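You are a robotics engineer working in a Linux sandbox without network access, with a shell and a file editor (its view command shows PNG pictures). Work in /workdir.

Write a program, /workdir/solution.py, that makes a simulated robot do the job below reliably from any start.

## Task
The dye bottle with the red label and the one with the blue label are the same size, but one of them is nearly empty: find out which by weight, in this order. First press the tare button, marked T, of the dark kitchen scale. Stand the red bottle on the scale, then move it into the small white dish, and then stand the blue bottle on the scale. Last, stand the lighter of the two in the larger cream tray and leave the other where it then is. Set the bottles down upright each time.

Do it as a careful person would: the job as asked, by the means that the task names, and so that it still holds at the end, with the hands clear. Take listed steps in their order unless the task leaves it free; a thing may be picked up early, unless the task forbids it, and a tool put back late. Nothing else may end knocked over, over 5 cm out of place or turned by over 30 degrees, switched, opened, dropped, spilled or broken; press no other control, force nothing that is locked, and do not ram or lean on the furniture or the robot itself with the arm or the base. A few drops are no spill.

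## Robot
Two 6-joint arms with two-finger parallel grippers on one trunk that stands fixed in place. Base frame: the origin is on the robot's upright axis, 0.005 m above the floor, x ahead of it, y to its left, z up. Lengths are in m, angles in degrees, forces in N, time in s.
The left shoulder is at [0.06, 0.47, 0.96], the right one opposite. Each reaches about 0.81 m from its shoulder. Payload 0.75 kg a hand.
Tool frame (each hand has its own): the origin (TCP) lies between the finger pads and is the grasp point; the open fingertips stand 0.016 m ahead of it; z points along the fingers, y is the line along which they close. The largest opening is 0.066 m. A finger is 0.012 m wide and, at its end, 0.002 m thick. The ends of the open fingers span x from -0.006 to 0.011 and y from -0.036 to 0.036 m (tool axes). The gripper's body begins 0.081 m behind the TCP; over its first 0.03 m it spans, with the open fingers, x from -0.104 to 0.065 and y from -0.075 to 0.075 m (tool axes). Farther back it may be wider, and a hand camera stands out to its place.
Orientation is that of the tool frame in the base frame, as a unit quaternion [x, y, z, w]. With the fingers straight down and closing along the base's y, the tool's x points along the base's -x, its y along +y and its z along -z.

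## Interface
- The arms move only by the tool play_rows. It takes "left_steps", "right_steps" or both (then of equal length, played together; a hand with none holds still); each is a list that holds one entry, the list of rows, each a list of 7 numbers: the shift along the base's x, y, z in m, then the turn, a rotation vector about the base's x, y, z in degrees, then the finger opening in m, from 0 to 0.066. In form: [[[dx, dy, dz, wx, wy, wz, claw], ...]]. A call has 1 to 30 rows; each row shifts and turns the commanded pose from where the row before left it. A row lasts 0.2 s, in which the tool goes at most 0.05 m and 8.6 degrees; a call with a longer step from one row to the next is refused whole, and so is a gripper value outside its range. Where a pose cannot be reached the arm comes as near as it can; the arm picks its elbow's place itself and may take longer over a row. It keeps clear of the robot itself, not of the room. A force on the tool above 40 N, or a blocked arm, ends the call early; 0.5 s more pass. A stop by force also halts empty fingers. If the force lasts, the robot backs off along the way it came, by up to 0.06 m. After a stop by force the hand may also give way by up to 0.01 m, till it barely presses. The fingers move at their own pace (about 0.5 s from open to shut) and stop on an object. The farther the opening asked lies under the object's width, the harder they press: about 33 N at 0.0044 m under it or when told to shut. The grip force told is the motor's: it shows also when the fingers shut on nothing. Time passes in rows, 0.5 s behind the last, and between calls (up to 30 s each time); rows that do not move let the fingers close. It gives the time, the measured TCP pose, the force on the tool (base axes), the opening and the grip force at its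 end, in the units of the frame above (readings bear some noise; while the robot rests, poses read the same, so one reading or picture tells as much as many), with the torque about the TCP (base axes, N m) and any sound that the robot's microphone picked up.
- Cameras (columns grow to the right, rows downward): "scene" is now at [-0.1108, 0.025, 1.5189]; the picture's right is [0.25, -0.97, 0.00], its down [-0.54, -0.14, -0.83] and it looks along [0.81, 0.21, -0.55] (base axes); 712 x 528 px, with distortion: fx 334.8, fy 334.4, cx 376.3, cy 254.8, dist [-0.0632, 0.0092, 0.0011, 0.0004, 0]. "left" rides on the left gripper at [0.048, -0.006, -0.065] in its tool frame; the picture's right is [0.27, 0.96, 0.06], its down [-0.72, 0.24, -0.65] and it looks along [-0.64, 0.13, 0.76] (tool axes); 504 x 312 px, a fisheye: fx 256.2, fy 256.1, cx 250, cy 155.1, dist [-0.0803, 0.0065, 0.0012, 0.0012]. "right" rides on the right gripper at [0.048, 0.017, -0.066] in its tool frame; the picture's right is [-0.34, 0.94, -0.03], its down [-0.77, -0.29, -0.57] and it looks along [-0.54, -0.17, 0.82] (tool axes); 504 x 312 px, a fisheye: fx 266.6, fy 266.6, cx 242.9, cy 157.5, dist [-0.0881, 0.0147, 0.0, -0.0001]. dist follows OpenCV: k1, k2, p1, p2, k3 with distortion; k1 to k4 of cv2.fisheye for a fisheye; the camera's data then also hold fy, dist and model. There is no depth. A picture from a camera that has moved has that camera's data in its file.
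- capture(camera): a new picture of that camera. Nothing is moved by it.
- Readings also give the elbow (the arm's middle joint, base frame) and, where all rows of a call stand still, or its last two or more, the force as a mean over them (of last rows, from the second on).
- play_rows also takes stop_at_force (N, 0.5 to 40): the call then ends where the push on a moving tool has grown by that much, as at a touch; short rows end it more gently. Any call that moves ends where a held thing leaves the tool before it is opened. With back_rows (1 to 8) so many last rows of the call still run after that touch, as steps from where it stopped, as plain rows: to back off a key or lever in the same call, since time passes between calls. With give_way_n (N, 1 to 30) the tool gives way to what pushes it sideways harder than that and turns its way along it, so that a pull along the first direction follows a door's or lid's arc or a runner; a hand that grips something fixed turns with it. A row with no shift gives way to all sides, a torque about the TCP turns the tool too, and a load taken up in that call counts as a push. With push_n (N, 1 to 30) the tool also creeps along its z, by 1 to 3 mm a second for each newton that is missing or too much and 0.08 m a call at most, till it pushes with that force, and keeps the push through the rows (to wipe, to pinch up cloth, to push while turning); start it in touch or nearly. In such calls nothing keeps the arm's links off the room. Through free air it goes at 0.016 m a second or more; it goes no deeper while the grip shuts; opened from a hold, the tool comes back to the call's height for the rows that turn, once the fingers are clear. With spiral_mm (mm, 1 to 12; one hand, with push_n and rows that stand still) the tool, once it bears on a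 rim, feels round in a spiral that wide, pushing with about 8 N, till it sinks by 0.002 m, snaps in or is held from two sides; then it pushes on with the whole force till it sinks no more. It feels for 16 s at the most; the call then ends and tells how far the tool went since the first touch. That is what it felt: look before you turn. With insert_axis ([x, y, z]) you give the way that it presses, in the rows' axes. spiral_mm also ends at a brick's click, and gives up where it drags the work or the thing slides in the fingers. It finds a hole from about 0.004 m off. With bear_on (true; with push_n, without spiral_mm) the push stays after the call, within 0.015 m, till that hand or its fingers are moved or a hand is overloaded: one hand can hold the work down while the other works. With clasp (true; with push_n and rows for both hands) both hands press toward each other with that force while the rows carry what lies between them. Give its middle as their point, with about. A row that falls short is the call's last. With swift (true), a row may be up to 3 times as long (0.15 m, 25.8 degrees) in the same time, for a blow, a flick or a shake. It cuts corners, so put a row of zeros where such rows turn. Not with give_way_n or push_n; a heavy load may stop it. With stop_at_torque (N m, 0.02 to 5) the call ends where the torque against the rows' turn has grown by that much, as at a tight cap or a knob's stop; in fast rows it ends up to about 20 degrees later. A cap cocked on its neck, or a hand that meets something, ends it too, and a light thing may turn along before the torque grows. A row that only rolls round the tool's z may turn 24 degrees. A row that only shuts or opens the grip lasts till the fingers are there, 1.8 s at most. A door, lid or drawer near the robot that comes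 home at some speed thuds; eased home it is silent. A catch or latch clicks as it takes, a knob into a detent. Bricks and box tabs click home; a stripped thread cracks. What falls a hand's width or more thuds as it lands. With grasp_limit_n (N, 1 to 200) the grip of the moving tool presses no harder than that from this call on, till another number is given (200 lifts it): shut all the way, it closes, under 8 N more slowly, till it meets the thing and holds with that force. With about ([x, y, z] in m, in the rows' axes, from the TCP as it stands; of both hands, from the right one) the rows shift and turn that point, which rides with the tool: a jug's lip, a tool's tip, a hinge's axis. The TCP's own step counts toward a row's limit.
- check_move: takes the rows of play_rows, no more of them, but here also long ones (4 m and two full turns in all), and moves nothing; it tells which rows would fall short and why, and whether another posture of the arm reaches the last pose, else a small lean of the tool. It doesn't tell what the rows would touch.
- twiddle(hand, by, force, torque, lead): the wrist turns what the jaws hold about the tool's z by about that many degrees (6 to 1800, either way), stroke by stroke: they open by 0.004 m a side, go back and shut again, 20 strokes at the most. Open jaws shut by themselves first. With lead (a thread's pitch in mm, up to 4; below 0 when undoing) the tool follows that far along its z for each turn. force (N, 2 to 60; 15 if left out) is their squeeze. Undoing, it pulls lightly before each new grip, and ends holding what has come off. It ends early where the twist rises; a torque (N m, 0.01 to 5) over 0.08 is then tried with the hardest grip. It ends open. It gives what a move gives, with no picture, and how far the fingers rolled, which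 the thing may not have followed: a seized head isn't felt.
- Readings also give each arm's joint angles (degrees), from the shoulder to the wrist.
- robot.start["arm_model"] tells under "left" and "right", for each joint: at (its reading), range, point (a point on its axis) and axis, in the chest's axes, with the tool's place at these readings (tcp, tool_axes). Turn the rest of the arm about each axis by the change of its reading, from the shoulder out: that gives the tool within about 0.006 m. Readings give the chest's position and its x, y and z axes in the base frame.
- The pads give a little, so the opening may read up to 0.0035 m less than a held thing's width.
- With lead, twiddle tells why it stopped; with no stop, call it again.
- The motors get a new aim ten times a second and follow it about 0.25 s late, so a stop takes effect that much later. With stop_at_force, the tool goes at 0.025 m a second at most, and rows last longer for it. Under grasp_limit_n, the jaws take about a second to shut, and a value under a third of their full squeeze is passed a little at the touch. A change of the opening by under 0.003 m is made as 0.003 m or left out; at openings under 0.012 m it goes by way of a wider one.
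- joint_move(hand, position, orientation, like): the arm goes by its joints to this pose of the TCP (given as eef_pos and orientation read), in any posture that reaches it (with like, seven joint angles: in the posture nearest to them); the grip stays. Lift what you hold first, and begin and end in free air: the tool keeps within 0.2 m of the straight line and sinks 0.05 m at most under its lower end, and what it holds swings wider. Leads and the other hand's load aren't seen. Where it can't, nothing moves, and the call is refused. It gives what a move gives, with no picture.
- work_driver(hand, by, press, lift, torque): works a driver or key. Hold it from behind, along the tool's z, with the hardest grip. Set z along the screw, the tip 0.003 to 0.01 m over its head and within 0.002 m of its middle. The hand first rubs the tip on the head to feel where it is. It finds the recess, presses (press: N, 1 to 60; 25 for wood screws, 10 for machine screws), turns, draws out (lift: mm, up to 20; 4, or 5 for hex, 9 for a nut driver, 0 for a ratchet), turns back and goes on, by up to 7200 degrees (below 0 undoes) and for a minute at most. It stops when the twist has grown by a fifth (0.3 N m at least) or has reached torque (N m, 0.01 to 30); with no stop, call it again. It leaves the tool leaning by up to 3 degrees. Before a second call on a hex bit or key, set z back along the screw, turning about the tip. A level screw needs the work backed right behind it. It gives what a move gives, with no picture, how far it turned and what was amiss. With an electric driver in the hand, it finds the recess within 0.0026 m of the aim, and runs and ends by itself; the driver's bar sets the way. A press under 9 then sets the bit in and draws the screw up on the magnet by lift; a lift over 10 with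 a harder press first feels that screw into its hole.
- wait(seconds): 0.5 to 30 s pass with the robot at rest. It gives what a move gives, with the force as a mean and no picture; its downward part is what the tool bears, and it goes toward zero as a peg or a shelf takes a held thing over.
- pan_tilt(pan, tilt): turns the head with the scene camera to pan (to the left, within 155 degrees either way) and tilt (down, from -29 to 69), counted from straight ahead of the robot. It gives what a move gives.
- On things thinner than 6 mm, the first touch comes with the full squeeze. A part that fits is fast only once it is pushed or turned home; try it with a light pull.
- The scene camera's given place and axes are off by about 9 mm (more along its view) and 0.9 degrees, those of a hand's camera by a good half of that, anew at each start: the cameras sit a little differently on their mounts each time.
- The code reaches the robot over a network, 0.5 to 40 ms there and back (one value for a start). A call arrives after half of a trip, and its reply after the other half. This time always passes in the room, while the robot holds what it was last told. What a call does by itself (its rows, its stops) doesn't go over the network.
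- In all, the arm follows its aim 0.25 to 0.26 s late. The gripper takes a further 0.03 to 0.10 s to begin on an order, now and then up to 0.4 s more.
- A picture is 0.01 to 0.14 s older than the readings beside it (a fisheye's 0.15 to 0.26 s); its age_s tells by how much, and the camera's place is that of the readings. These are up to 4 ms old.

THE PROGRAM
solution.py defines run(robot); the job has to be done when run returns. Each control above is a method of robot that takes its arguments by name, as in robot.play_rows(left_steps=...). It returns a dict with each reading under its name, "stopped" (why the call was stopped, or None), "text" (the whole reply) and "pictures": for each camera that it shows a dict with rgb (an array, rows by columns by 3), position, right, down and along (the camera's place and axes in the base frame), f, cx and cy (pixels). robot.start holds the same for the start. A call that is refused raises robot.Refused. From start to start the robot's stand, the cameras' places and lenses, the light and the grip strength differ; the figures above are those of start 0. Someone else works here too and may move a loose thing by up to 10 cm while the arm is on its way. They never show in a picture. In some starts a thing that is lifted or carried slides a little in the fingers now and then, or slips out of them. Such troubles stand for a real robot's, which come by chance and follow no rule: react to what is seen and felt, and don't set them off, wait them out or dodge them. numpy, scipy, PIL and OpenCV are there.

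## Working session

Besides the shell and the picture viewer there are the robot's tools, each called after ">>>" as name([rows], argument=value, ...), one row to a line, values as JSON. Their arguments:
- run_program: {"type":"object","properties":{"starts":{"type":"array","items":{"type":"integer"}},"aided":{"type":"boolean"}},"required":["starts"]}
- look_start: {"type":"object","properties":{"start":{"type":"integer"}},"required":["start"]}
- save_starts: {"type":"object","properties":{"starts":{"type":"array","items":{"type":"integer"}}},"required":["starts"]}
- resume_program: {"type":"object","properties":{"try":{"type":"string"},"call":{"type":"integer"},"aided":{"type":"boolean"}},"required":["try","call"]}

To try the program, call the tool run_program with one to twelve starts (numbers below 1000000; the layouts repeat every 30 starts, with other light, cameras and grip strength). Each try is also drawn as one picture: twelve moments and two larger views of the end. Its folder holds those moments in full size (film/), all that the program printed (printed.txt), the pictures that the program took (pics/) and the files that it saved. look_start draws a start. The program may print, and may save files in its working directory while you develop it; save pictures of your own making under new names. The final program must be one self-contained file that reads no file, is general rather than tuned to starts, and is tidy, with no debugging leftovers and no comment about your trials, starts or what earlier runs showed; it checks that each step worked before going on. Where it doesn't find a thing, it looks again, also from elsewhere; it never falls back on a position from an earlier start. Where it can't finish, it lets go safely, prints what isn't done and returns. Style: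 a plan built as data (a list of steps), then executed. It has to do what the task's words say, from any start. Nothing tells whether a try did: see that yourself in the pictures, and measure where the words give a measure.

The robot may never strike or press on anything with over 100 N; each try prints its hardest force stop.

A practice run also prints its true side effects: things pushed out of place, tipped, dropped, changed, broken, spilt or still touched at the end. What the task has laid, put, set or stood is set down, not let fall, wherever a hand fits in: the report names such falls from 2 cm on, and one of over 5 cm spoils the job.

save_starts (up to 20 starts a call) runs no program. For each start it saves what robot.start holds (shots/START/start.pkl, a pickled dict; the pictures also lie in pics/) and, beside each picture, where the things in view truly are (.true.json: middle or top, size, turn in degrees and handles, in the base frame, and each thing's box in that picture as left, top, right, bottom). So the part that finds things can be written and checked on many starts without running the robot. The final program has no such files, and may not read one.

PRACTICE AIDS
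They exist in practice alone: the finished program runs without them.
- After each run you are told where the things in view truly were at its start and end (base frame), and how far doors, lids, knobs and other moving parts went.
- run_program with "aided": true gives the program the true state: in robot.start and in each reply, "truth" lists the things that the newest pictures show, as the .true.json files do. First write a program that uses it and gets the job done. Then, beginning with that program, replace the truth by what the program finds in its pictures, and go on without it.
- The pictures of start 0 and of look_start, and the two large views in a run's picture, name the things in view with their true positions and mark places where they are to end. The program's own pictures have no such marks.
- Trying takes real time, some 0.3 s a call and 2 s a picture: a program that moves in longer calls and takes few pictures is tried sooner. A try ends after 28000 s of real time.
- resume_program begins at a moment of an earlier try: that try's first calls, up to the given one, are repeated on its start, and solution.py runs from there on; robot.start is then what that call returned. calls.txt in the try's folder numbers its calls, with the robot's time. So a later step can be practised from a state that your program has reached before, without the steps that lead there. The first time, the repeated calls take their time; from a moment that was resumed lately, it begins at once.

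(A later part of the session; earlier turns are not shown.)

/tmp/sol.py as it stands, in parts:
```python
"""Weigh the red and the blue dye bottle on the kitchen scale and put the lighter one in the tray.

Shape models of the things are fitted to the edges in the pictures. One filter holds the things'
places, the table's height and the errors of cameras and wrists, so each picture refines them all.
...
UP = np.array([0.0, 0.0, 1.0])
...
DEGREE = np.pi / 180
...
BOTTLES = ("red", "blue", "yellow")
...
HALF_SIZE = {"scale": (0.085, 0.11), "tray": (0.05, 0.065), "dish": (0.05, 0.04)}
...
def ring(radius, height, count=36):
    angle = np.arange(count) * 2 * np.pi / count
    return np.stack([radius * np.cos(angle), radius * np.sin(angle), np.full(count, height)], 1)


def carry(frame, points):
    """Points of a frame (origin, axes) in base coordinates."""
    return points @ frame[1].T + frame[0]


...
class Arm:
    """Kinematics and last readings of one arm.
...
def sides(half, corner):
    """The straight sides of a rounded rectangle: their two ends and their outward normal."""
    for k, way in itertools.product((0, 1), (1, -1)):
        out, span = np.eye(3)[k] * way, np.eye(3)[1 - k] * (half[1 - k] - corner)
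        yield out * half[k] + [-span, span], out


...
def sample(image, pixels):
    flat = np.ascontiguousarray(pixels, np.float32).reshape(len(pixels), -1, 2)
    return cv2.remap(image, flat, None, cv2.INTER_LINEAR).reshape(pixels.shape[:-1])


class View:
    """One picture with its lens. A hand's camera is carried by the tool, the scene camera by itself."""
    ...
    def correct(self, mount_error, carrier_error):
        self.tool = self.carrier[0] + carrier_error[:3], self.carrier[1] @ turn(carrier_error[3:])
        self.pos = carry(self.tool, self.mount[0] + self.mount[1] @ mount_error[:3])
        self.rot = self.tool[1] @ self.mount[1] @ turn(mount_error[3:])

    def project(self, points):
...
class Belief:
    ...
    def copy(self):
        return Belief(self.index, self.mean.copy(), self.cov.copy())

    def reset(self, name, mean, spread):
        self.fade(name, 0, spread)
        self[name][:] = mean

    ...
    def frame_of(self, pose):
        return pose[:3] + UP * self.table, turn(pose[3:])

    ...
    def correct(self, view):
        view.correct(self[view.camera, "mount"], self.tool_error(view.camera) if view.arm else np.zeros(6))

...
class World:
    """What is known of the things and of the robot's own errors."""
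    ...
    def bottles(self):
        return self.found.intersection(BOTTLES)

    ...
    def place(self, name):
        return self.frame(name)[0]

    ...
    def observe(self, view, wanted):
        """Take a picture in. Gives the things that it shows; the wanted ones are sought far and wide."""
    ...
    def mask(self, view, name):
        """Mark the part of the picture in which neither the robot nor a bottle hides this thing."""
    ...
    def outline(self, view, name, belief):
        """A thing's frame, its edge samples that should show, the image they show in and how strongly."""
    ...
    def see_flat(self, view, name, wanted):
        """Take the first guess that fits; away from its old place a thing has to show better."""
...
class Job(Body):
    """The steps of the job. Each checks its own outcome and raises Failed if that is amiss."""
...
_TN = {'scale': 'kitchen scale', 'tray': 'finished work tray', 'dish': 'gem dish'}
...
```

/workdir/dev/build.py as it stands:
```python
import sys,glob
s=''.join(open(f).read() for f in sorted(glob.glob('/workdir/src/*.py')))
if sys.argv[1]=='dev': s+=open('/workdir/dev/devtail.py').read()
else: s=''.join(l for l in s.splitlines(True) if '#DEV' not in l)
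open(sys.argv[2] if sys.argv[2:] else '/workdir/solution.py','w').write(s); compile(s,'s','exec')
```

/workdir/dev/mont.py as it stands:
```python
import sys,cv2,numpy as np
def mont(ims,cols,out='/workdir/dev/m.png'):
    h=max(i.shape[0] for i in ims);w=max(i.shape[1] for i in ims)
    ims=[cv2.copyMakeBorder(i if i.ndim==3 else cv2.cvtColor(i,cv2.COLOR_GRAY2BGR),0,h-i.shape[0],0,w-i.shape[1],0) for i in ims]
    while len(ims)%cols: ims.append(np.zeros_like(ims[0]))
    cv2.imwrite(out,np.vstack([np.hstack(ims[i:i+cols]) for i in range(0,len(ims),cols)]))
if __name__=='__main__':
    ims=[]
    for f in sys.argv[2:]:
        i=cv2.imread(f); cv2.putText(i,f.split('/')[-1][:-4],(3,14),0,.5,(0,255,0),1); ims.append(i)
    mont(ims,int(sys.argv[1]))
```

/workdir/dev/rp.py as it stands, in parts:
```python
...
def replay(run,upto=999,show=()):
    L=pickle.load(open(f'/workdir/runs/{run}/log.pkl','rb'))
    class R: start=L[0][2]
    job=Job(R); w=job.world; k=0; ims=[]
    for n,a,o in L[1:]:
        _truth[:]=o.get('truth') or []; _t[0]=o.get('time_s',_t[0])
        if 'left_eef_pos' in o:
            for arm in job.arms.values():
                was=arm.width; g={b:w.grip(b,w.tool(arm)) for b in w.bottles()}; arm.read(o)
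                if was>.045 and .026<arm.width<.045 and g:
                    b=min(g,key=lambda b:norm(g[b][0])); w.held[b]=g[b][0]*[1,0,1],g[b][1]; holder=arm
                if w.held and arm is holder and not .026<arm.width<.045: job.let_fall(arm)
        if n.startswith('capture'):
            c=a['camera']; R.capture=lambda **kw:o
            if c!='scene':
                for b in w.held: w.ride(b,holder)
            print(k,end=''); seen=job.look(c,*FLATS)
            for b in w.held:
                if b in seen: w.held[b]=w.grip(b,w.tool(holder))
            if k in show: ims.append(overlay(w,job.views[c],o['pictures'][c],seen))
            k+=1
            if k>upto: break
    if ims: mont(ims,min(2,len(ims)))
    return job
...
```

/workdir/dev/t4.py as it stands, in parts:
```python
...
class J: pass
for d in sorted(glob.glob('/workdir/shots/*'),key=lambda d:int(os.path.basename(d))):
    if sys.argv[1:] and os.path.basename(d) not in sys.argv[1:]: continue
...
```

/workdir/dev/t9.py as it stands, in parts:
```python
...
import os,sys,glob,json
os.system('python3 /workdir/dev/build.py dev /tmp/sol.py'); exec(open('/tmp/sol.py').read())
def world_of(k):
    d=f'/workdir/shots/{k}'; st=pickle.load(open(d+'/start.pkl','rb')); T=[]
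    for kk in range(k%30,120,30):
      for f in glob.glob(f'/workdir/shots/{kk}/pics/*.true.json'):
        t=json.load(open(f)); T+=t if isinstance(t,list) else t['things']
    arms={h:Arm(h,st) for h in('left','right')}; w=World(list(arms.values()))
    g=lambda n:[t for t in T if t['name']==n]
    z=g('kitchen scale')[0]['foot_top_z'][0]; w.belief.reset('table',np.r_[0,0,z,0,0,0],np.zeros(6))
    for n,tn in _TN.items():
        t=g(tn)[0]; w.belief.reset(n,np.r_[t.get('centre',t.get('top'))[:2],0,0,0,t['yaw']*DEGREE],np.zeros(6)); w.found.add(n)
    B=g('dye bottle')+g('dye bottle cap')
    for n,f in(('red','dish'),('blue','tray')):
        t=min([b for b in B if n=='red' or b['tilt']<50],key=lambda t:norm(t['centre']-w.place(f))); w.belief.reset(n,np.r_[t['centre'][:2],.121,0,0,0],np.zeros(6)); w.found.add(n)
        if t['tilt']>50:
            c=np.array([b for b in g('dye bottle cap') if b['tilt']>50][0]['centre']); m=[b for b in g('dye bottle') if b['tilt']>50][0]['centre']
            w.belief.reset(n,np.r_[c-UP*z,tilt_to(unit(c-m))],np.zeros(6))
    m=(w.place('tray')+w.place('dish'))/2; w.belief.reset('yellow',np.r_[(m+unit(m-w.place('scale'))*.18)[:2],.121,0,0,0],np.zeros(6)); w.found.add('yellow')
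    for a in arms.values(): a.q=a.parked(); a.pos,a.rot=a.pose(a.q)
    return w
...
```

View /workdir/dev/m.png

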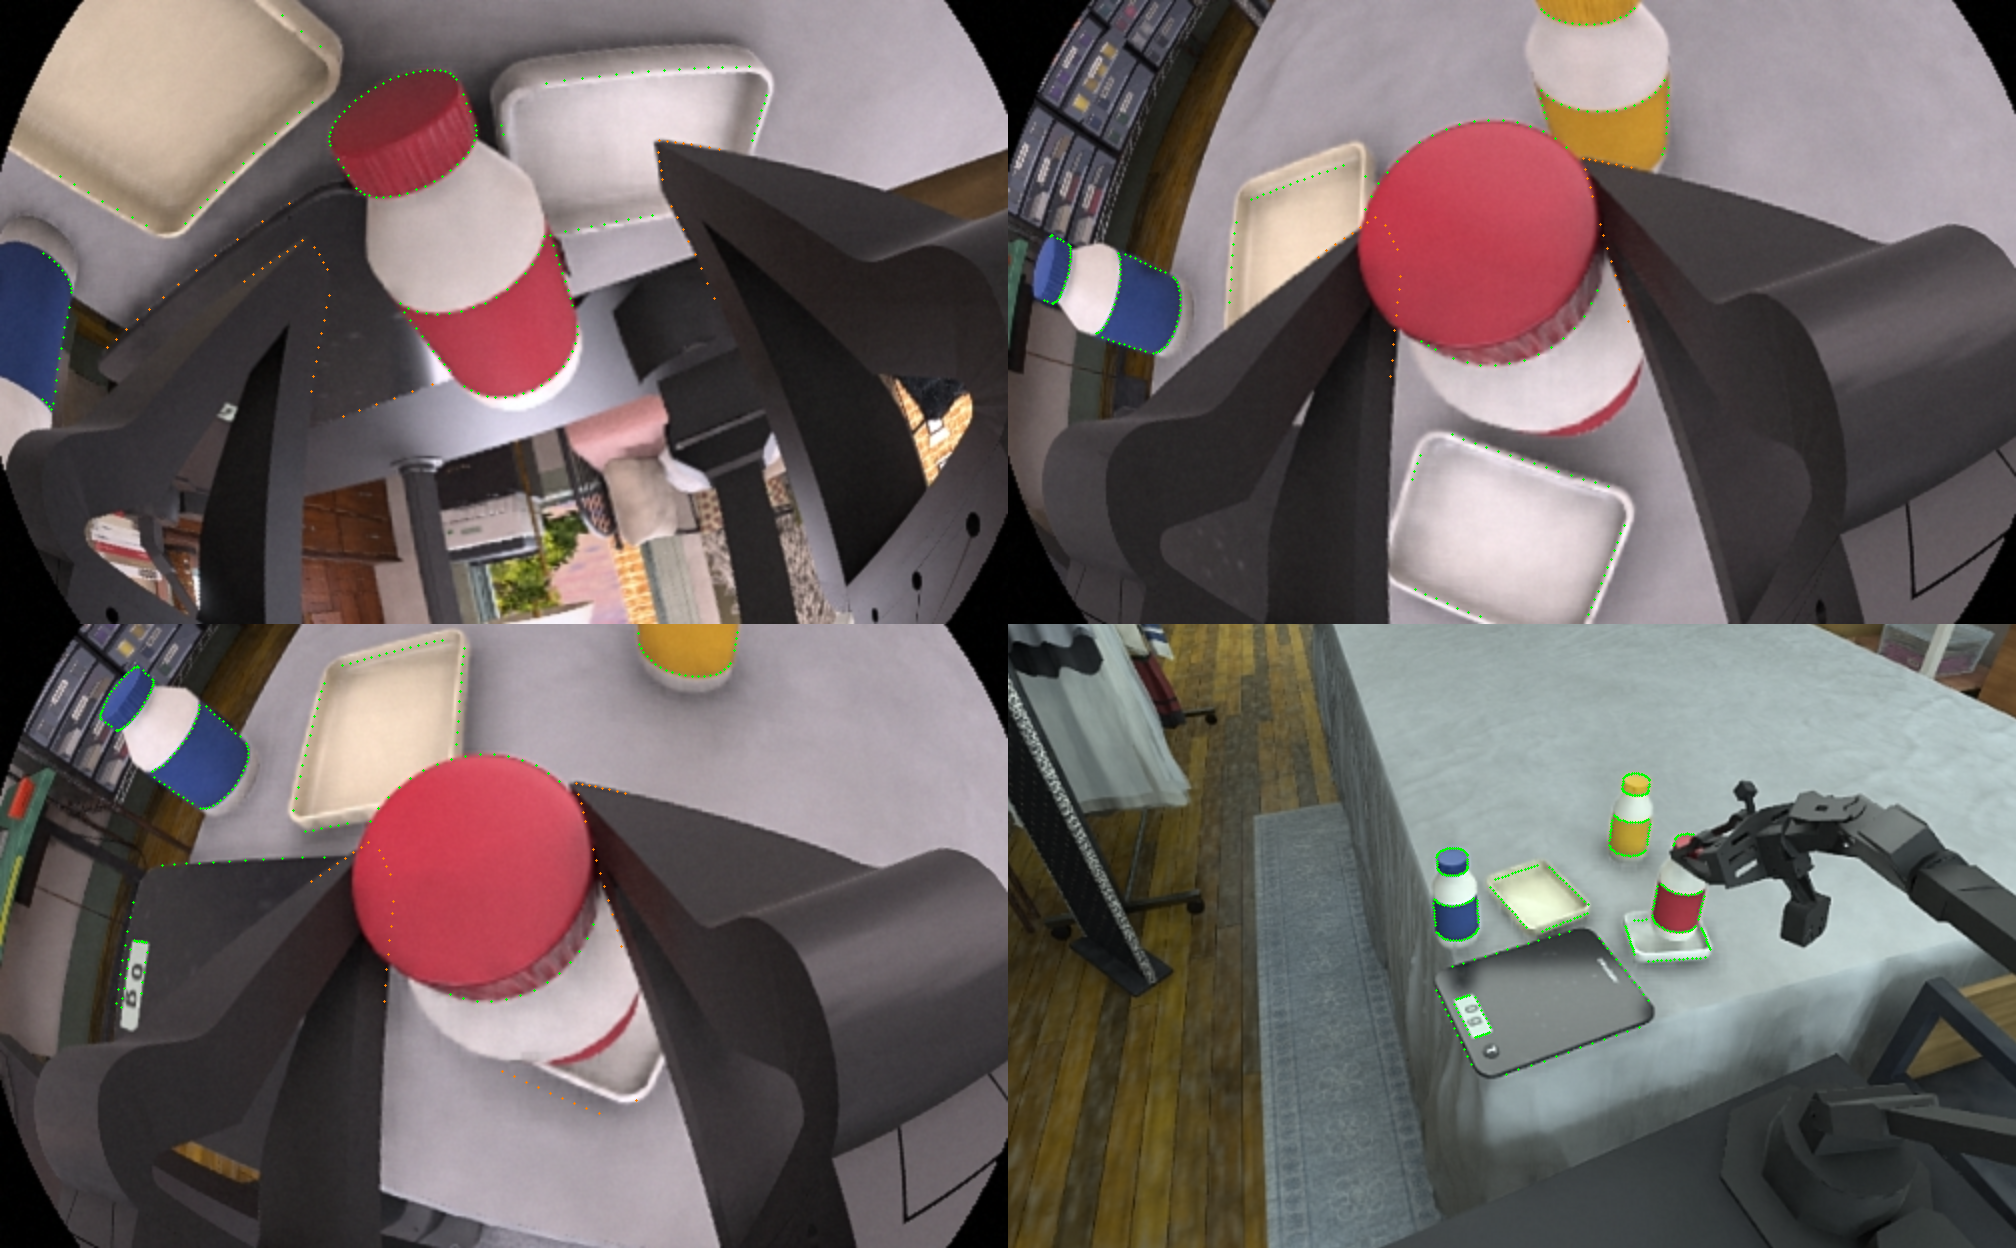

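>>> save_starts(starts=[121,123,127,129,131,132,134,138,140,120,125,126,130,137,142,144,147,151,153,159])

```text
shots/121: start.pkl, pics/000_scene.true.json, pics/000_right.true.json, pics/000_left.true.json
shots/123: start.pkl, pics/000_scene.true.json, pics/000_right.true.json, pics/000_left.true.json
shots/127: start.pkl, pics/000_scene.true.json, pics/000_right.true.json, pics/000_left.true.json
shots/129: start.pkl, pics/000_scene.true.json, pics/000_right.true.json, pics/000_left.true.json
shots/131: start.pkl, pics/000_scene.true.json, pics/000_right.true.json, pics/000_left.true.json
shots/132: start.pkl, pics/000_scene.true.json, pics/000_right.true.json, pics/000_left.true.json
shots/134: start.pkl, pics/000_scene.true.json, pics/000_right.true.json, pics/000_left.true.json
shots/138: start.pkl, pics/000_scene.true.json, pics/000_right.true.json, pics/000_left.true.json
shots/140: start.pkl, pics/000_scene.true.json, pics/000_right.true.json, pics/000_left.true.json
shots/120: start.pkl, pics/000_scene.true.json, pics/000_right.true.json, pics/000_left.true.json
shots/125: start.pkl, pics/000_scene.true.json, pics/000_right.true.json, pics/000_left.true.json
shots/126: start.pkl, pics/000_scene.true.json, pics/000_right.true.json, pics/000_left.true.json
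shots/130: start.pkl, pics/000_scene.true.json, pics/000_right.true.json, pics/000_left.true.json
shots/137: start.pkl, pics/000_scene.true.json, pics/000_right.true.json, pics/000_left.true.json
shots/142: start.pkl, pics/000_scene.true.json, pics/000_right.true.json, pics/000_left.true.json
shots/144: start.pkl, pics/000_scene.true.json, pics/000_right.true.json, pics/000_left.true.json
shots/147: start.pkl, pics/000_scene.true.json, pics/000_right.true.json, pics/000_left.true.json
shots/151: start.pkl, pics/000_scene.true.json, pics/000_right.true.json, pics/000_left.true.json
shots/153: start.pkl, pics/000_scene.true.json, pics/000_right.true.json, pics/000_left.true.json
shots/159: start.pkl, pics/000_scene.true.json, pics/000_right.true.json, pics/000_left.true.json
```

>>> save_starts(starts=[161,164,170,150,155,156,160,167,172,174,177,181,183,189,191,194,200,171,152,169])

```text
shots/161: start.pkl, pics/000_scene.true.json, pics/000_right.true.json, pics/000_left.true.json
shots/164: start.pkl, pics/000_scene.true.json, pics/000_right.true.json, pics/000_left.true.json
shots/170: start.pkl, pics/000_scene.true.json, pics/000_right.true.json, pics/000_left.true.json
shots/150: start.pkl, pics/000_scene.true.json, pics/000_right.true.json, pics/000_left.true.json
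shots/155: start.pkl, pics/000_scene.true.json, pics/000_right.true.json, pics/000_left.true.json
shots/156: start.pkl, pics/000_scene.true.json, pics/000_right.true.json, pics/000_left.true.json
shots/160: start.pkl, pics/000_scene.true.json, pics/000_right.true.json, pics/000_left.true.json
shots/167: start.pkl, pics/000_scene.true.json, pics/000_right.true.json, pics/000_left.true.json
shots/172: start.pkl, pics/000_scene.true.json, pics/000_right.true.json, pics/000_left.true.json
shots/174: start.pkl, pics/000_scene.true.json, pics/000_right.true.json, pics/000_left.true.json
shots/177: start.pkl, pics/000_scene.true.json, pics/000_right.true.json, pics/000_left.true.json
shots/181: start.pkl, pics/000_scene.true.json, pics/000_right.true.json, pics/000_left.true.json
shots/183: start.pkl, pics/000_scene.true.json, pics/000_right.true.json, pics/000_left.true.json
shots/189: start.pkl, pics/000_scene.true.json, pics/000_right.true.json, pics/000_left.true.json
shots/191: start.pkl, pics/000_scene.true.json, pics/000_right.true.json, pics/000_left.true.json
shots/194: start.pkl, pics/000_scene.true.json, pics/000_right.true.json, pics/000_left.true.json
shots/200: start.pkl, pics/000_scene.true.json, pics/000_right.true.json, pics/000_left.true.json
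shots/171: start.pkl, pics/000_scene.true.json, pics/000_right.true.json, pics/000_left.true.json
shots/152: start.pkl, pics/000_scene.true.json, pics/000_right.true.json, pics/000_left.true.json
shots/169: start.pkl, pics/000_scene.true.json, pics/000_right.true.json, pics/000_left.true.json
```

```bash
cd /workdir && export OMP_NUM_THREADS=1 && sed -i "s#os.system('python3 /workdir/dev/build.py dev /tmp/sol.py'); exec(open('/tmp/sol.py').read())#_f=f'/tmp/sol{os.getpid()}.py'; os.system('python3 /workdir/dev/build.py dev '+_f); exec(compile(open(_f).read(),_f,'exec'))#" dev/rp.py dev/t9.py && cat > dev/mkset.py <<'E'
# snapshots of views with cameras anchored on the true scale and bottles; tray and dish are left out
import sys; sys.path.insert(0,'/workdir/dev')
from rp import *
import rp,glob,json
rp.debug=lambda *a:None; rp.report=lambda *a:None
S=[]
def flats(T):
    o={}
    for n,tn in rp._TN.items():
        g=[t for t in T if t['name']==tn]
        if g: o[n]=np.r_[g[0].get('centre',g[0].get('top'))[:2],0,0,0,g[0]['yaw']*DEGREE]
    return o,[t for t in T if t['name']=='kitchen scale'][0]['centre'][2]-.009
def pin(b,name,val,sd):
    i=np.r_[b.index[name]][np.array(sd)>0]; R=np.diag(np.square(sd)[np.array(sd)>0]); K=b.cov[:,i]@np.linalg.inv(b.cov[np.ix_(i,i)]+R)
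    d=(val-b[name]); d[5]=(d[5]+np.pi)%(2*np.pi)-np.pi
    b.mean+=K@d[np.array(sd)>0]; b.cov-=K@b.cov[i]
def anchor(w,T):
    F,z=flats(T); pin(w.belief,'table',np.r_[0,0,z,0,0,0],[0,0,.0005,0,0,0]); pin(w.belief,'scale',F['scale'],[.0005,.0005,0,0,0,.006])
    for n in w.bottles():
        for t in T:
            if t['name']=='dye bottle' and t['tilt']==0 and norm((t['centre']-w.place(n))[:2])<.015: pin(w.belief,n,np.r_[t['centre'][:2],0,0,0,0],[.0005,.0005,0,0,0,0]); break
    return F
def snap(tag,w,cam,pic,st,F):
    S.append(dict(tag=tag,cam=cam,pic=pic,st={k:v for k,v in st.items() if k!='pictures'},arms={a.name:dict(a.__dict__) for a in w.arms},mean=w.belief.mean.copy(),cov=w.belief.cov.copy(),found=set(w.found),F=F))
if sys.argv[1]=='shots':
  for d in sorted(glob.glob('/workdir/shots/*'),key=lambda d:int(os.path.basename(d))):
    st=pickle.load(open(d+'/start.pkl','rb')); T=[]
    for f in glob.glob(d+'/pics/*.true.json'):
        t=json.load(open(f)); T+=t if isinstance(t,list) else t['things']
    w=World([Arm(h,st) for h in('left','right')]); w.observe(View('scene',st['pictures']['scene']),('scale',)+BOTTLES)
    if 'scale' not in w.found: print('NO SCALE',d); continue
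    snap('s'+os.path.basename(d),w,'scene',st['pictures']['scene'],st,anchor(w,T))
else:
  for run in sorted(glob.glob('/workdir/runs/01[12]*'))+['/workdir/runs/009_start0','/workdir/runs/010_start18']:
    run=os.path.basename(run); L=pickle.load(open(f'/workdir/runs/{run}/log.pkl','rb')); T0=L[0][2]['truth']; T=[t for n,a,o in L for t in o.get('truth') or []]
    state=dict(F=None,k=0,last={})
    def look(self,camera,*wanted):
        pic=self.robot.capture(camera=camera)['pictures'][camera]; w=self.world
        seen=w.observe(View(camera,pic,self.arms.get(camera)),('scale',)+BOTTLES)
        if state['F'] is None: anchor(w,T0); state['F']=flats(T)[0]
        q=np.r_[self.arms['left'].pos,self.arms['right'].pos]
        if norm(q-state['last'].get(camera,9))>.03 and len(seen-set(w.held))>0: snap(f"{run}:{state['k']}",w,camera,pic,L[0][2],state['F']); state['last'][camera]=q
        state['k']+=1
        return seen
    Job.look=look
    import io
    with contextlib.redirect_stdout(io.StringIO()): replay(run)
pickle.dump(S,open(f'/tmp/set_{sys.argv[1]}.pkl','wb')); print(len(S))
E
cat > dev/ev.py <<'E'
import sys; sys.path.insert(0,'/workdir/dev')
from rp import *
import rp,multiprocessing
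rp.debug=lambda *a:None
S=pickle.load(open('/tmp/set_shots.pkl','rb'))+pickle.load(open('/tmp/set_runs.pkl','rb'))
def load(s):
    arms={h:Arm(h,s['st']) for h in s['arms']}
    for h in arms: arms[h].__dict__.update(s['arms'][h])
    w=World(list(arms.values())); w.belief.mean[:]=s['mean']; w.belief.cov[:]=s['cov']; w.found=set(s['found'])
    v=View(s['cam'],s['pic'],arms.get(s['cam'])); w.belief.correct(v); return w,v
def one(i):
    s=S[i]; out=[]; rng=np.random.default_rng(i)
    for n in('tray','dish'):
        if n not in s['F']: continue
        for mode in('wide','near'):
            w,v=load(s); w.mask(v,n); w.belief.reset(n,s['F'][n],World.FLAT); vis=len(w.outline(v,n,w.belief)[1])
            if mode=='near': w.belief[n][:]+=rng.normal(size=6)*[.005,.005,0,0,0,.03]; w.found.add(n)
            ok=w.see_flat(v,n,True); e=w.belief[n]-s['F'][n]
            out.append((i,s['cam']=='scene',n,mode,vis,ok,e[0]*1000,e[1]*1000,(e[5]/DEGREE+90)%180-90,getattr(w,'note',None)))
    return out
if __name__=='__main__':
    cv2.setNumThreads(1); t=time.time()
    R=sum(multiprocessing.Pool(2).map(one,range(0,len(S),int(os.environ.get('STEP',1))),4),[]); pickle.dump(R,open('/tmp/ev.pkl','wb'))
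    for sc,n,mode in itertools.product((True,False),('tray','dish'),('wide','near')):
        r=[x for x in R if x[1:4]==(sc,n,mode)]; v=[x for x in r if x[4]>=30]; ok=[x for x in r if x[5]]; e=np.array([x[6:8] for x in ok]); d=norm(e,axis=1)
        print('scene' if sc else 'hand ',n,mode,f'vis {len(v)} missed {sum(not x[5] for x in v)} | found {len(ok)} >3mm {sum(d>3)} >5mm {sum(d>5)} med {np.median(d):.1f} bias {np.median(e,0)}',[(x[0],round(k)) for x,k in zip(ok,d) if k>5][:8],'M',[x[0] for x in v if not x[5]][:6])
    print(round(time.time()-t))
E
(python3 dev/mkset.py shots & python3 dev/mkset.py runs; wait)
```

```text
80
317
```

```bash
cd /workdir && export OMP_NUM_THREADS=1 && python3 dev/ev.py
```

```text
scene tray wide vis 180 missed 27 | found 169 >3mm 15 >5mm 9 med 1.3 bias [-0.  -0.7] [(2, 21), (98, 22), (232, 15), (234, 13), (236, 13), (238, 12), (239, 12), (245, 14)] M [18, 26, 33, 47, 49, 150]
scene tray near vis 180 missed 4 | found 198 >3mm 26 >5mm 17 med 1.4 bias [-0.1 -0.7] [(8, 18), (150, 6), (227, 15), (232, 15), (234, 13), (236, 13), (238, 12), (239, 12)] M [152, 159, 257, 265]
scene dish wide vis 172 missed 35 | found 151 >3mm 76 >5mm 71 med 3.3 bias [-2.2 -0.6] [(43, 8), (61, 7), (63, 10), (65, 87), (69, 11), (72, 8), (95, 8), (100, 9)] M [7, 8, 18, 40, 47, 52]
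scene dish near vis 172 missed 6 | found 194 >3mm 106 >5mm 94 med 4.4 bias [-3.1 -0.6] [(8, 8), (43, 6), (51, 15), (52, 5), (61, 7), (63, 10), (65, 9), (69, 11)] M [18, 152, 165, 228, 346, 392]
hand  tray wide vis 70 missed 3 | found 81 >3mm 10 >5mm 3 med 1.1 bias [-0.2 -0.2] [(177, 5), (246, 12), (317, 15)] M [154, 181, 279]
hand  tray near vis 70 missed 0 | found 86 >3mm 14 >5mm 5 med 1.2 bias [-0.2 -0.1] [(125, 23), (177, 5), (226, 6), (246, 12), (279, 9)] M []
hand  dish wide vis 52 missed 18 | found 38 >3mm 7 >5mm 5 med 1.3 bias [ 0.2 -0.5] [(129, 12), (328, 5), (356, 17), (371, 7), (372, 7)] M [111, 112, 140, 143, 167, 184]
hand  dish near vis 52 missed 0 | found 73 >3mm 20 >5mm 9 med 1.7 bias [0.2 0. ] [(129, 12), (137, 6), (167, 6), (217, 8), (278, 5), (279, 5), (328, 5), (344, 6)] M []
208
```

```bash
cd /workdir && export OMP_NUM_THREADS=1 && cat > dev/evs.py <<'E'
from ev import *
n=sys.argv[1]; mode=sys.argv[2]; R=pickle.load(open('/tmp/ev.pkl','rb')); ims=[]
for i in map(int,sys.argv[3:]):
    s=S[i]; w,v=load(s); f=w.belief.frame_of(s['F'][n]); x=[x for x in R if x[0]==i and x[2:4]==(n,mode)][0]
    u=v.project(carry(f,ring(.095,.01))); c=np.clip(u.mean(0),0,v.grey.shape[::-1]); r=min(np.ptp(u,axis=0).max()/2,200); k=200/r
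    im=cv2.warpAffine(s['pic']['rgb'][:,:,::-1].copy(),np.array([[k,0,200-k*c[0]],[0,k,200-k*c[1]]]),(400,400),flags=cv2.INTER_CUBIC)
    for pose,col in((s['F'][n],(0,0,255)),(s['F'][n]+np.r_[x[6]/1e3,x[7]/1e3,0,0,0,x[8]*DEGREE],(0,200,0)))[:1+x[5]]:
        P=np.concatenate([np.linspace(*(e-o*.0015+UP*.0175),5) for e,o in sides(HALF_SIZE[n],.012)])
        for p in v.project(carry(w.belief.frame_of(pose),P)): cv2.circle(im,tuple(((p-c)*k+200).round().astype(int)),2,col,-1)
    cv2.putText(im,f"{i} {s['tag']} {x[9] and x[9][1:3]}",(3,14),0,.5,(0,255,255),1); ims.append(im)
mont(ims,min(4,len(ims)))
E
cd dev; python3 - <<'E'
from ev import *
R=pickle.load(open('/tmp/ev.pkl','rb'))
print([(x[0],S[x[0]]['tag'][-8:],round(x[6]),round(x[7]),round(x[8])) for x in R if x[1:4]==(True,'dish','wide') and x[5] and np.hypot(*x[6:8])>5])
E
python3 evs.py dish wide 43 61 63 65 69 72 95 100
```

```text
[(43, 's125', -4, -7, 3), (61, 's155', -5, -5, 8), (63, 's159', -10, -3, 9), (65, 's161', -7, 86, -87), (69, 's170', -11, -4, 3), (72, 's174', -5, -6, 2), (95, 'tart1:18', -8, -1, 2), (100, 'tart1:24', -9, 0, 0), (104, 'tart1:29', -9, 1, 1), (110, 'tart1:38', -9, 1, 1), (113, 'tart1:42', -9, 0, -1), (114, 'tart1:44', -6, -1, 0), (115, 'tart1:47', -6, -1, 1), (116, 'tart1:48', -6, -1, 1), (128, 'art13:13', -4, -4, 2), (130, 'art13:17', -4, -4, 2), (135, 'art13:23', -5, -2, 0), (139, 'art13:28', -88, 213, -14), (147, 'art13:39', -7, -2, 0), (149, 'art13:41', -4, -4, 1), (150, 'art13:44', -4, -4, 0), (151, 'art13:45', -4, -4, 2), (162, 'art26:14', 5, 14, 88), (172, 'art26:26', -10, -3, -1), (173, 'art26:29', -10, -2, 0), (178, 'art26:35', -10, -2, -1), (179, 'art26:36', -10, -2, 0), (183, 'art26:41', -10, -2, 0), (186, 'art26:46', -10, -3, 0), (188, 'art26:48', -10, -3, 0), (189, 'art26:49',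 -10, -3, 1), (190, 'art26:50', -10, -3, 1), (207, 'art11:23', -7, 0, 1), (208, 'art11:24', -8, 1, 0), (211, 'art11:28', -7, 0, 0), (215, 'art11:35', -7, 0, -1), (218, 'art11:39', -8, 0, 0), (234, 'tart18:9', -12, 4, 1), (236, 'art18:11', -10, 4, 2), (238, 'art18:17', -12, 4, 1), (239, 'art18:18', -11, 4, 1), (244, 'art18:24', -10, 3, 2), (248, 'art18:29', -11, 4, 1), (254, 'art18:36', -10, 4, 2), (259, 'art18:42', -10, 4, 0), (267, 'art18:76', -14, 5, 0), (268, 'art18:77', -15, 6, 1), (271, 'art18:81', -15, 5, 1), (273, 'art18:84', -15, 5, 1), (277, 'art18:90', -15, 5, 1), (280, 'art18:94', -15, 6, 0), (281, 'art18:96', -15, 5, 1), (282, 'art18:99', -15, 5, 1), (283, 'rt18:100', -15, 5, 2), (303, 'art21:23', -9, -4, 1), (338, 'art23:18', -3, -6, 2), (341, 'art23:24', -3, -6, 2), (342, 'art23:26', -5, -4, 3), (354, 'art23:44', -5, -5, 3), (355, 'art23:46', -4, -5, 2), (357, 'art23:49', -3, -5, 2), (358, 'art23:50', -3, -5, 2), (369, 'tart0:12', -3, -6, 2), (370, 'tart0:13', -4, -7, 2), (373, 'tart0:19', -4, -6, 1), (375, 'tart0:21', -6, -5, 0), (379, 'tart0:28', -150, 198, 85), (387, 'tart0:41', -6, -6, 2), (389, 'tart0:43', -5, -6, 2), (390, 'tart0:44', -4, -6, 2), (391, 'tart0:45', -4, -6, 1)]
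```

View /workdir/dev/m.png

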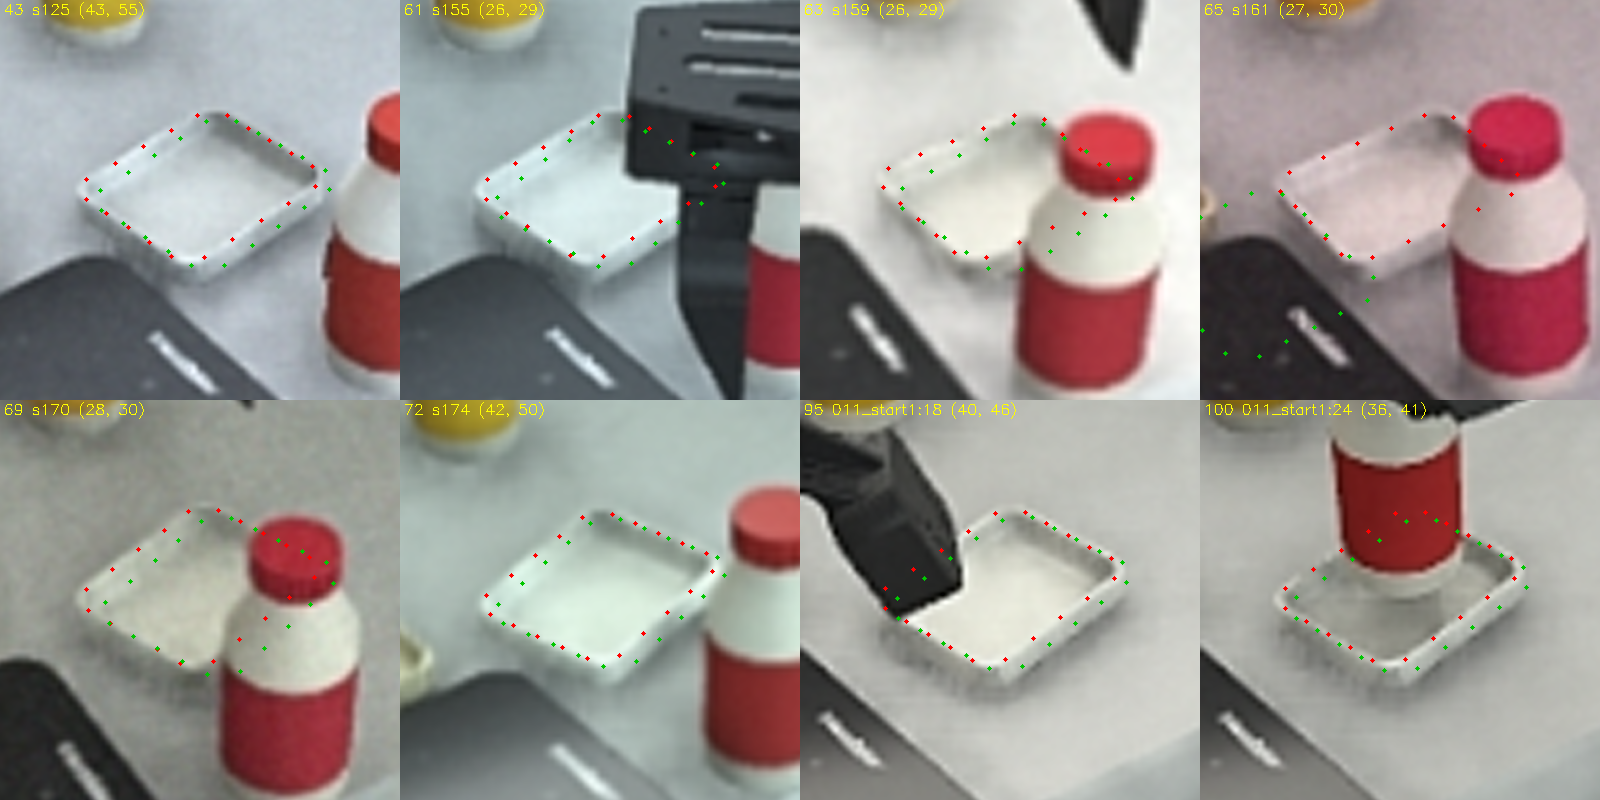

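```bash
cd /workdir/dev && export OMP_NUM_THREADS=1 && cat > prof.py <<'E'
from ev import *
G={}; t=np.arange(-.022,.0221,.0005)
for i,s in enumerate(S):
    if i>=80 and i%2: continue
    w,v=load(s)
    for n in('tray','dish'):
        if n not in s['F']: continue
        w.mask(v,n); f=w.belief.frame_of(s['F'][n]); eye=(v.pos-f[0])@f[1]
        for e,o in sides(HALF_SIZE[n],.012):
            P=np.linspace(*(e-o*.0015+UP*.0175),14); d=(eye-P[0])@o; tw=o*np.sign(d)
            px=v.project(carry(f,P[:,None]+t[:,None]*tw)); ok=(sample(v.clear,px[:,24:72])>0).all(1)
            if ok.sum()>=6: G.setdefault((s['cam']=='scene',n,d>0),[]).append((abs(d)/eye[2],np.log(sample(v.grey,px)[ok].mean(0))))
ims=[]
for k in sorted(G):
    g=sorted(G[k],key=lambda x:x[0]); A=np.array([x[1]-x[1][44] for x in g]); im=cv2.resize(np.clip(200+A*450,0,255).astype(np.uint8),(445,500),interpolation=cv2.INTER_NEAREST); im=cv2.cvtColor(im,cv2.COLOR_GRAY2BGR)
    for j,x in enumerate(g):
        for m,c in((-1.5,(0,0,255)),(1.5,(0,0,255)),(1.5+x[0]*(17.5 if k[2] else 14),(255,0,0))):
            if j%3==0: cv2.circle(im,(int(222+m*10),int((j+.5)*500/len(g))),1,c,-1)
    cv2.putText(im,f"{'scene' if k[0] else 'hand'} {k[1]} {'near' if k[2] else 'far'}",(3,16),0,.6,(0,160,0),2); ims.append(im)
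mont(ims,4)
E
python3 prof.py
```

```text
/workdir/dev/prof.py:12: RuntimeWarning: divide by zero encountered in log
  if ok.sum()>=6: G.setdefault((s['cam']=='scene',n,d>0),[]).append((abs(d)/eye[2],np.log(sample(v.grey,px)[ok].mean(0))))
```

View /workdir/dev/m.png

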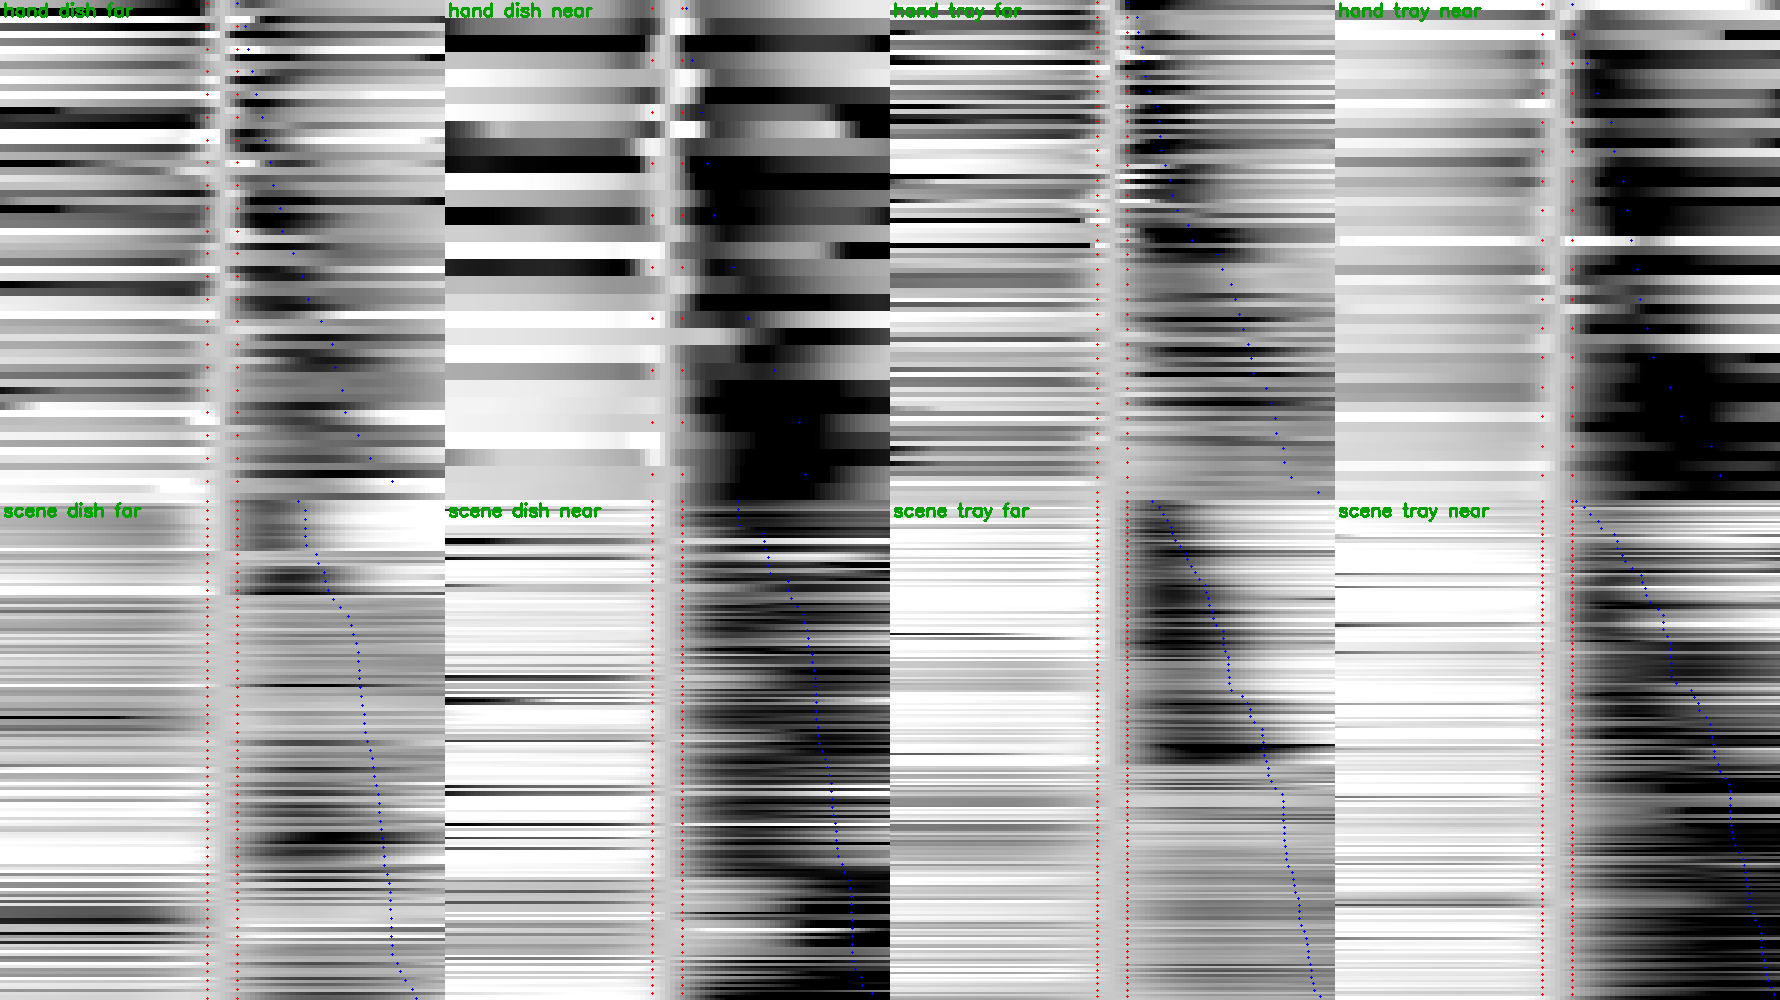

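```bash
cd /workdir/dev && export OMP_NUM_THREADS=1 && cat > prof2.py <<'E'
from ev import *
t=np.arange(-.025,.0251,.0005)
if not os.path.exists('/tmp/prof.pkl'):
  G={}
  for i,s in enumerate(S):
    w,v=load(s); C=cv2.split(cv2.GaussianBlur(np.float32(s['pic']['rgb']),(0,0),.6))
    for n in('tray','dish'):
        if n not in s['F']: continue
        w.mask(v,n); f=w.belief.frame_of(s['F'][n]); eye=(v.pos-f[0])@f[1]
        for e,o in sides(HALF_SIZE[n],.012):
            P=np.linspace(*(e-o*.0015+UP*.0175),14); d=(eye-P[0])@o; tw=o*np.sign(d)
            px=v.project(carry(f,P[:,None]+t[:,None]*tw)); ok=(sample(v.clear,px[:,20:80])>0).all(1)
            if ok.sum()>=6: G.setdefault((s['cam']=='scene',n,bool(d>0)),[]).append(np.array([sample(c,px)[ok].mean(0) for c in C]))
  pickle.dump(G,open('/tmp/prof.pkl','wb'))
G=pickle.load(open('/tmp/prof.pkl','rb'))
for k in sorted(G):
    A=np.array(G[k]); print('scene' if k[0] else 'hand',k[1],'near' if k[2] else 'far',len(A))
    for cn,cw in (('grey',(.25,.5,.25)),('warm',(.8,.7,-.5)),('warm2',(1.2,.8,-1.2)))[:1+2*(k[1]=='tray')]:
        I=np.einsum('c,ncs->ns',cw,A); s=f'   {cn:6}'
        for d,wa in((3,0),(3,.5),(3,1),(3,1.5),(4,1),(3,-1)):
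            a=I-np.roll(I,2*d,1); R=I-np.roll(I,-2*d,1)+(wa*a if wa>=0 else np.maximum(1.5*a,.3*a)); e=t[30:71][R[:,30:71].argmax(1)]*1000
            s+=f' | {d},{wa}: {np.percentile(e,[5,25,50,75,95])}'.replace('  ',' ')
        print(s)
E
python3 prof2.py
```

```text
hand dish far 104
   grey   | 3,0: [-2. -0.5 0.  1.  2.5] | 3,0.5: [-3. -0.6 0.  0.5 2. ] | 3,1: [-3. -1. -0.5 0.  1.9] | 3,1.5: [-3. -1. -0.5 0.  1.9] | 4,1: [-3. -1. -0.2 0.5 1.5] | 3,-1: [-2.5 -1. -0.5 0.  1.9]
hand dish near 47
   grey   | 3,0: [-2. -1.  0.  1.  4.6] | 3,0.5: [-2. -1.  0.  0.8 4.3] | 3,1: [-2. -1. -0.5 0.5 4.1] | 3,1.5: [-2.3 -1. -0.5 0.5 2. ] | 4,1: [-2.5 -1. -0.5 0.5 4.1] | 3,-1: [-2.3 -1. -0.5 0.5 5.9]
hand tray far 182
   grey   | 3,0: [-1.5 0.  0.5 1.5 3. ] | 3,0.5: [-1.5 -0.5 0.  0.5 2. ] | 3,1: [-1.5 -0.5 0.  0.5 2. ] | 3,1.5: [-1.5 -1. -0.5 0.5 2. ] | 4,1: [-2. -0.5 0.  0.5 2. ] | 3,-1: [-1.5 -0.5 0.  0.5 2. ]
   warm   | 3,0: [-1.  0.  0.5 2.  5. ] | 3,0.5: [-1.5 -0.5 0.  1.  2.5] | 3,1: [-1.5 -0.5 0.  0.5 2. ] | 3,1.5: [-1.5 -0.5 0.  0.5 2. ] | 4,1: [-1.5 -0.5 0.  0.5 2. ] | 3,-1: [-1.5 -0.5 0.  0.5 2. ]
   warm2  | 3,0: [-0.5 0.1 1.  3.5 7.5] | 3,0.5: [-1.  0.  0.5 1.  3. ] | 3,1: [-1.5 -0.5 0.  0.5 2. ] | 3,1.5: [-1.5 -0.5 0.  0.5 2. ] | 4,1: [-1.5 -0.5 0.  1.  2.5] | 3,-1: [-1.5 -0.5 0.  0.5 2. ]
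hand tray near 90
   grey   | 3,0: [-0.8 0.  0.3 0.5 3. ] | 3,0.5: [-1. -0.5 0.  0.5 1. ] | 3,1: [-1.5 -0.5 0.  0.  1. ] | 3,1.5: [-1.5 -0.5 -0.5 0.  1. ] | 4,1: [-1.5 -0.5 0.  0.  1. ] | 3,-1: [-1.5 -0.5 0.  0.  1. ]
   warm   | 3,0: [-0.8 0.  0.5 1.  3. ] | 3,0.5: [-1. -0.5 0.  0.5 1. ] | 3,1: [-1.5 -0.5 0.  0.  1. ] | 3,1.5: [-1.5 -0.5 -0.5 0.  1. ] | 4,1: [-1.5 -0.5 0.  0.  1. ] | 3,-1: [-1. -0.5 0.  0.  1. ]
   warm2  | 3,0: [-0.5 0.  0.5 1.4 4.1] | 3,0.5: [-1. -0.5 0.  0.5 1.5] | 3,1: [-1.5 -0.5 0.  0.  1. ] | 3,1.5: [-1.5 -0.5 -0.5 0.  1. ] | 4,1: [-1.5 -0.5 0.  0.  1. ] | 3,-1: [-1. -0.5 0.  0.  1. ]
scene dish far 232
   grey   | 3,0: [-1.5 0.  1.5 2.  4.5] | 3,0.5: [-2.5 -1.  0.  1.  2. ] | 3,1: [-3.5 -1.5 -0.5 0.  1. ] | 3,1.5: [-4.5 -2.5 -1. -0.5 0.5] | 4,1: [-3.5 -1.5 -1.  0.  1. ] | 3,-1: [-2.2 -1. -0.5 0.5 1.5]
scene dish near 266
   grey   | 3,0: [-1.  0.  0.5 6.4 10. ] | 3,0.5: [-2. -1. -0.5 1. 10. ] | 3,1: [-3. -1.5 -1.  0.  6. ] | 3,1.5: [-4. -2.5 -1.5 -0.5 1. ] | 4,1: [-3. -2. -1.  0.  6.9] | 3,-1: [-1.5 -1.  0.  1. 10. ]
scene tray far 322
   grey   | 3,0: [-1.  0.  0.5 1.5 4.5] | 3,0.5: [-2. -1. -0.5 0.5 2.5] | 3,1: [-3.5 -2. -1. -0.5 1.5] | 3,1.5: [-6. -3. -1.5 -1.  0.5] | 4,1: [-4. -2. -1.5 -0.5 1.5] | 3,-1: [-1.5 -1. -0.5 0.  1. ]
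   warm   | 3,0: [-0.5 0.  0.8 2.5 6. ] | 3,0.5: [-1.5 -1.  0.  0.5 3. ] | 3,1: [-3. -2. -1.  0.  1.5] | 3,1.5: [-4.5 -2.5 -1.5 -0.5 0.5] | 4,1: [-3. -2. -1.  0.  1.5] | 3,-1: [-2.5 -1. -0.5 0.  1. ]
   warm2  | 3,0: [-0.5 0.  1.  4.  9.5] | 3,0.5: [-1.5 -0.5 0.  1.5 4. ] | 3,1: [-2.5 -1.5 -0.5 0.5 2. ] | 3,1.5: [-3.5 -2. -1. -0.5 1. ] | 4,1: [-2.5 -1.5 -0.5 0.5 2. ] | 3,-1: [-3. -1.5 -0.5 0.  1. ]
scene tray near 314
   grey   | 3,0: [-1. -0.5 0.  1.  2. ] | 3,0.5: [-2. -1. -0.5 0.  1. ] | 3,1: [-3. -2. -1.5 -0.5 0.5] | 3,1.5: [-4. -2.5 -2. -1.  0. ] | 4,1: [-3. -2. -1.5 -1.  0.5] | 3,-1: [-1.5 -1. -0.5 0.  1. ]
   warm   | 3,0: [-1. -0.4 0.5 1.  2.7] | 3,0.5: [-2. -1. -0.5 0.  1.5] | 3,1: [-3. -2. -1.5 -0.5 0.5] | 3,1.5: [-4. -2.5 -2. -1.  0. ] | 4,1: [-3. -2. -1.5 -1.  0.5] | 3,-1: [-1.5 -1. -0.5 0.  1. ]
   warm2  | 3,0: [-1.  0.  0.5 1.  7.7] | 3,0.5: [-2. -1. -0.5 0.  1.5] | 3,1: [-3.5 -2. -1. -0.5 0.5] | 3,1.5: [-4. -2.5 -2. -1.  0. ] | 4,1: [-3.2 -2. -1.5 -0.6 0.5] | 3,-1: [-1.5 -1.  0.  0.5 2. ]
```

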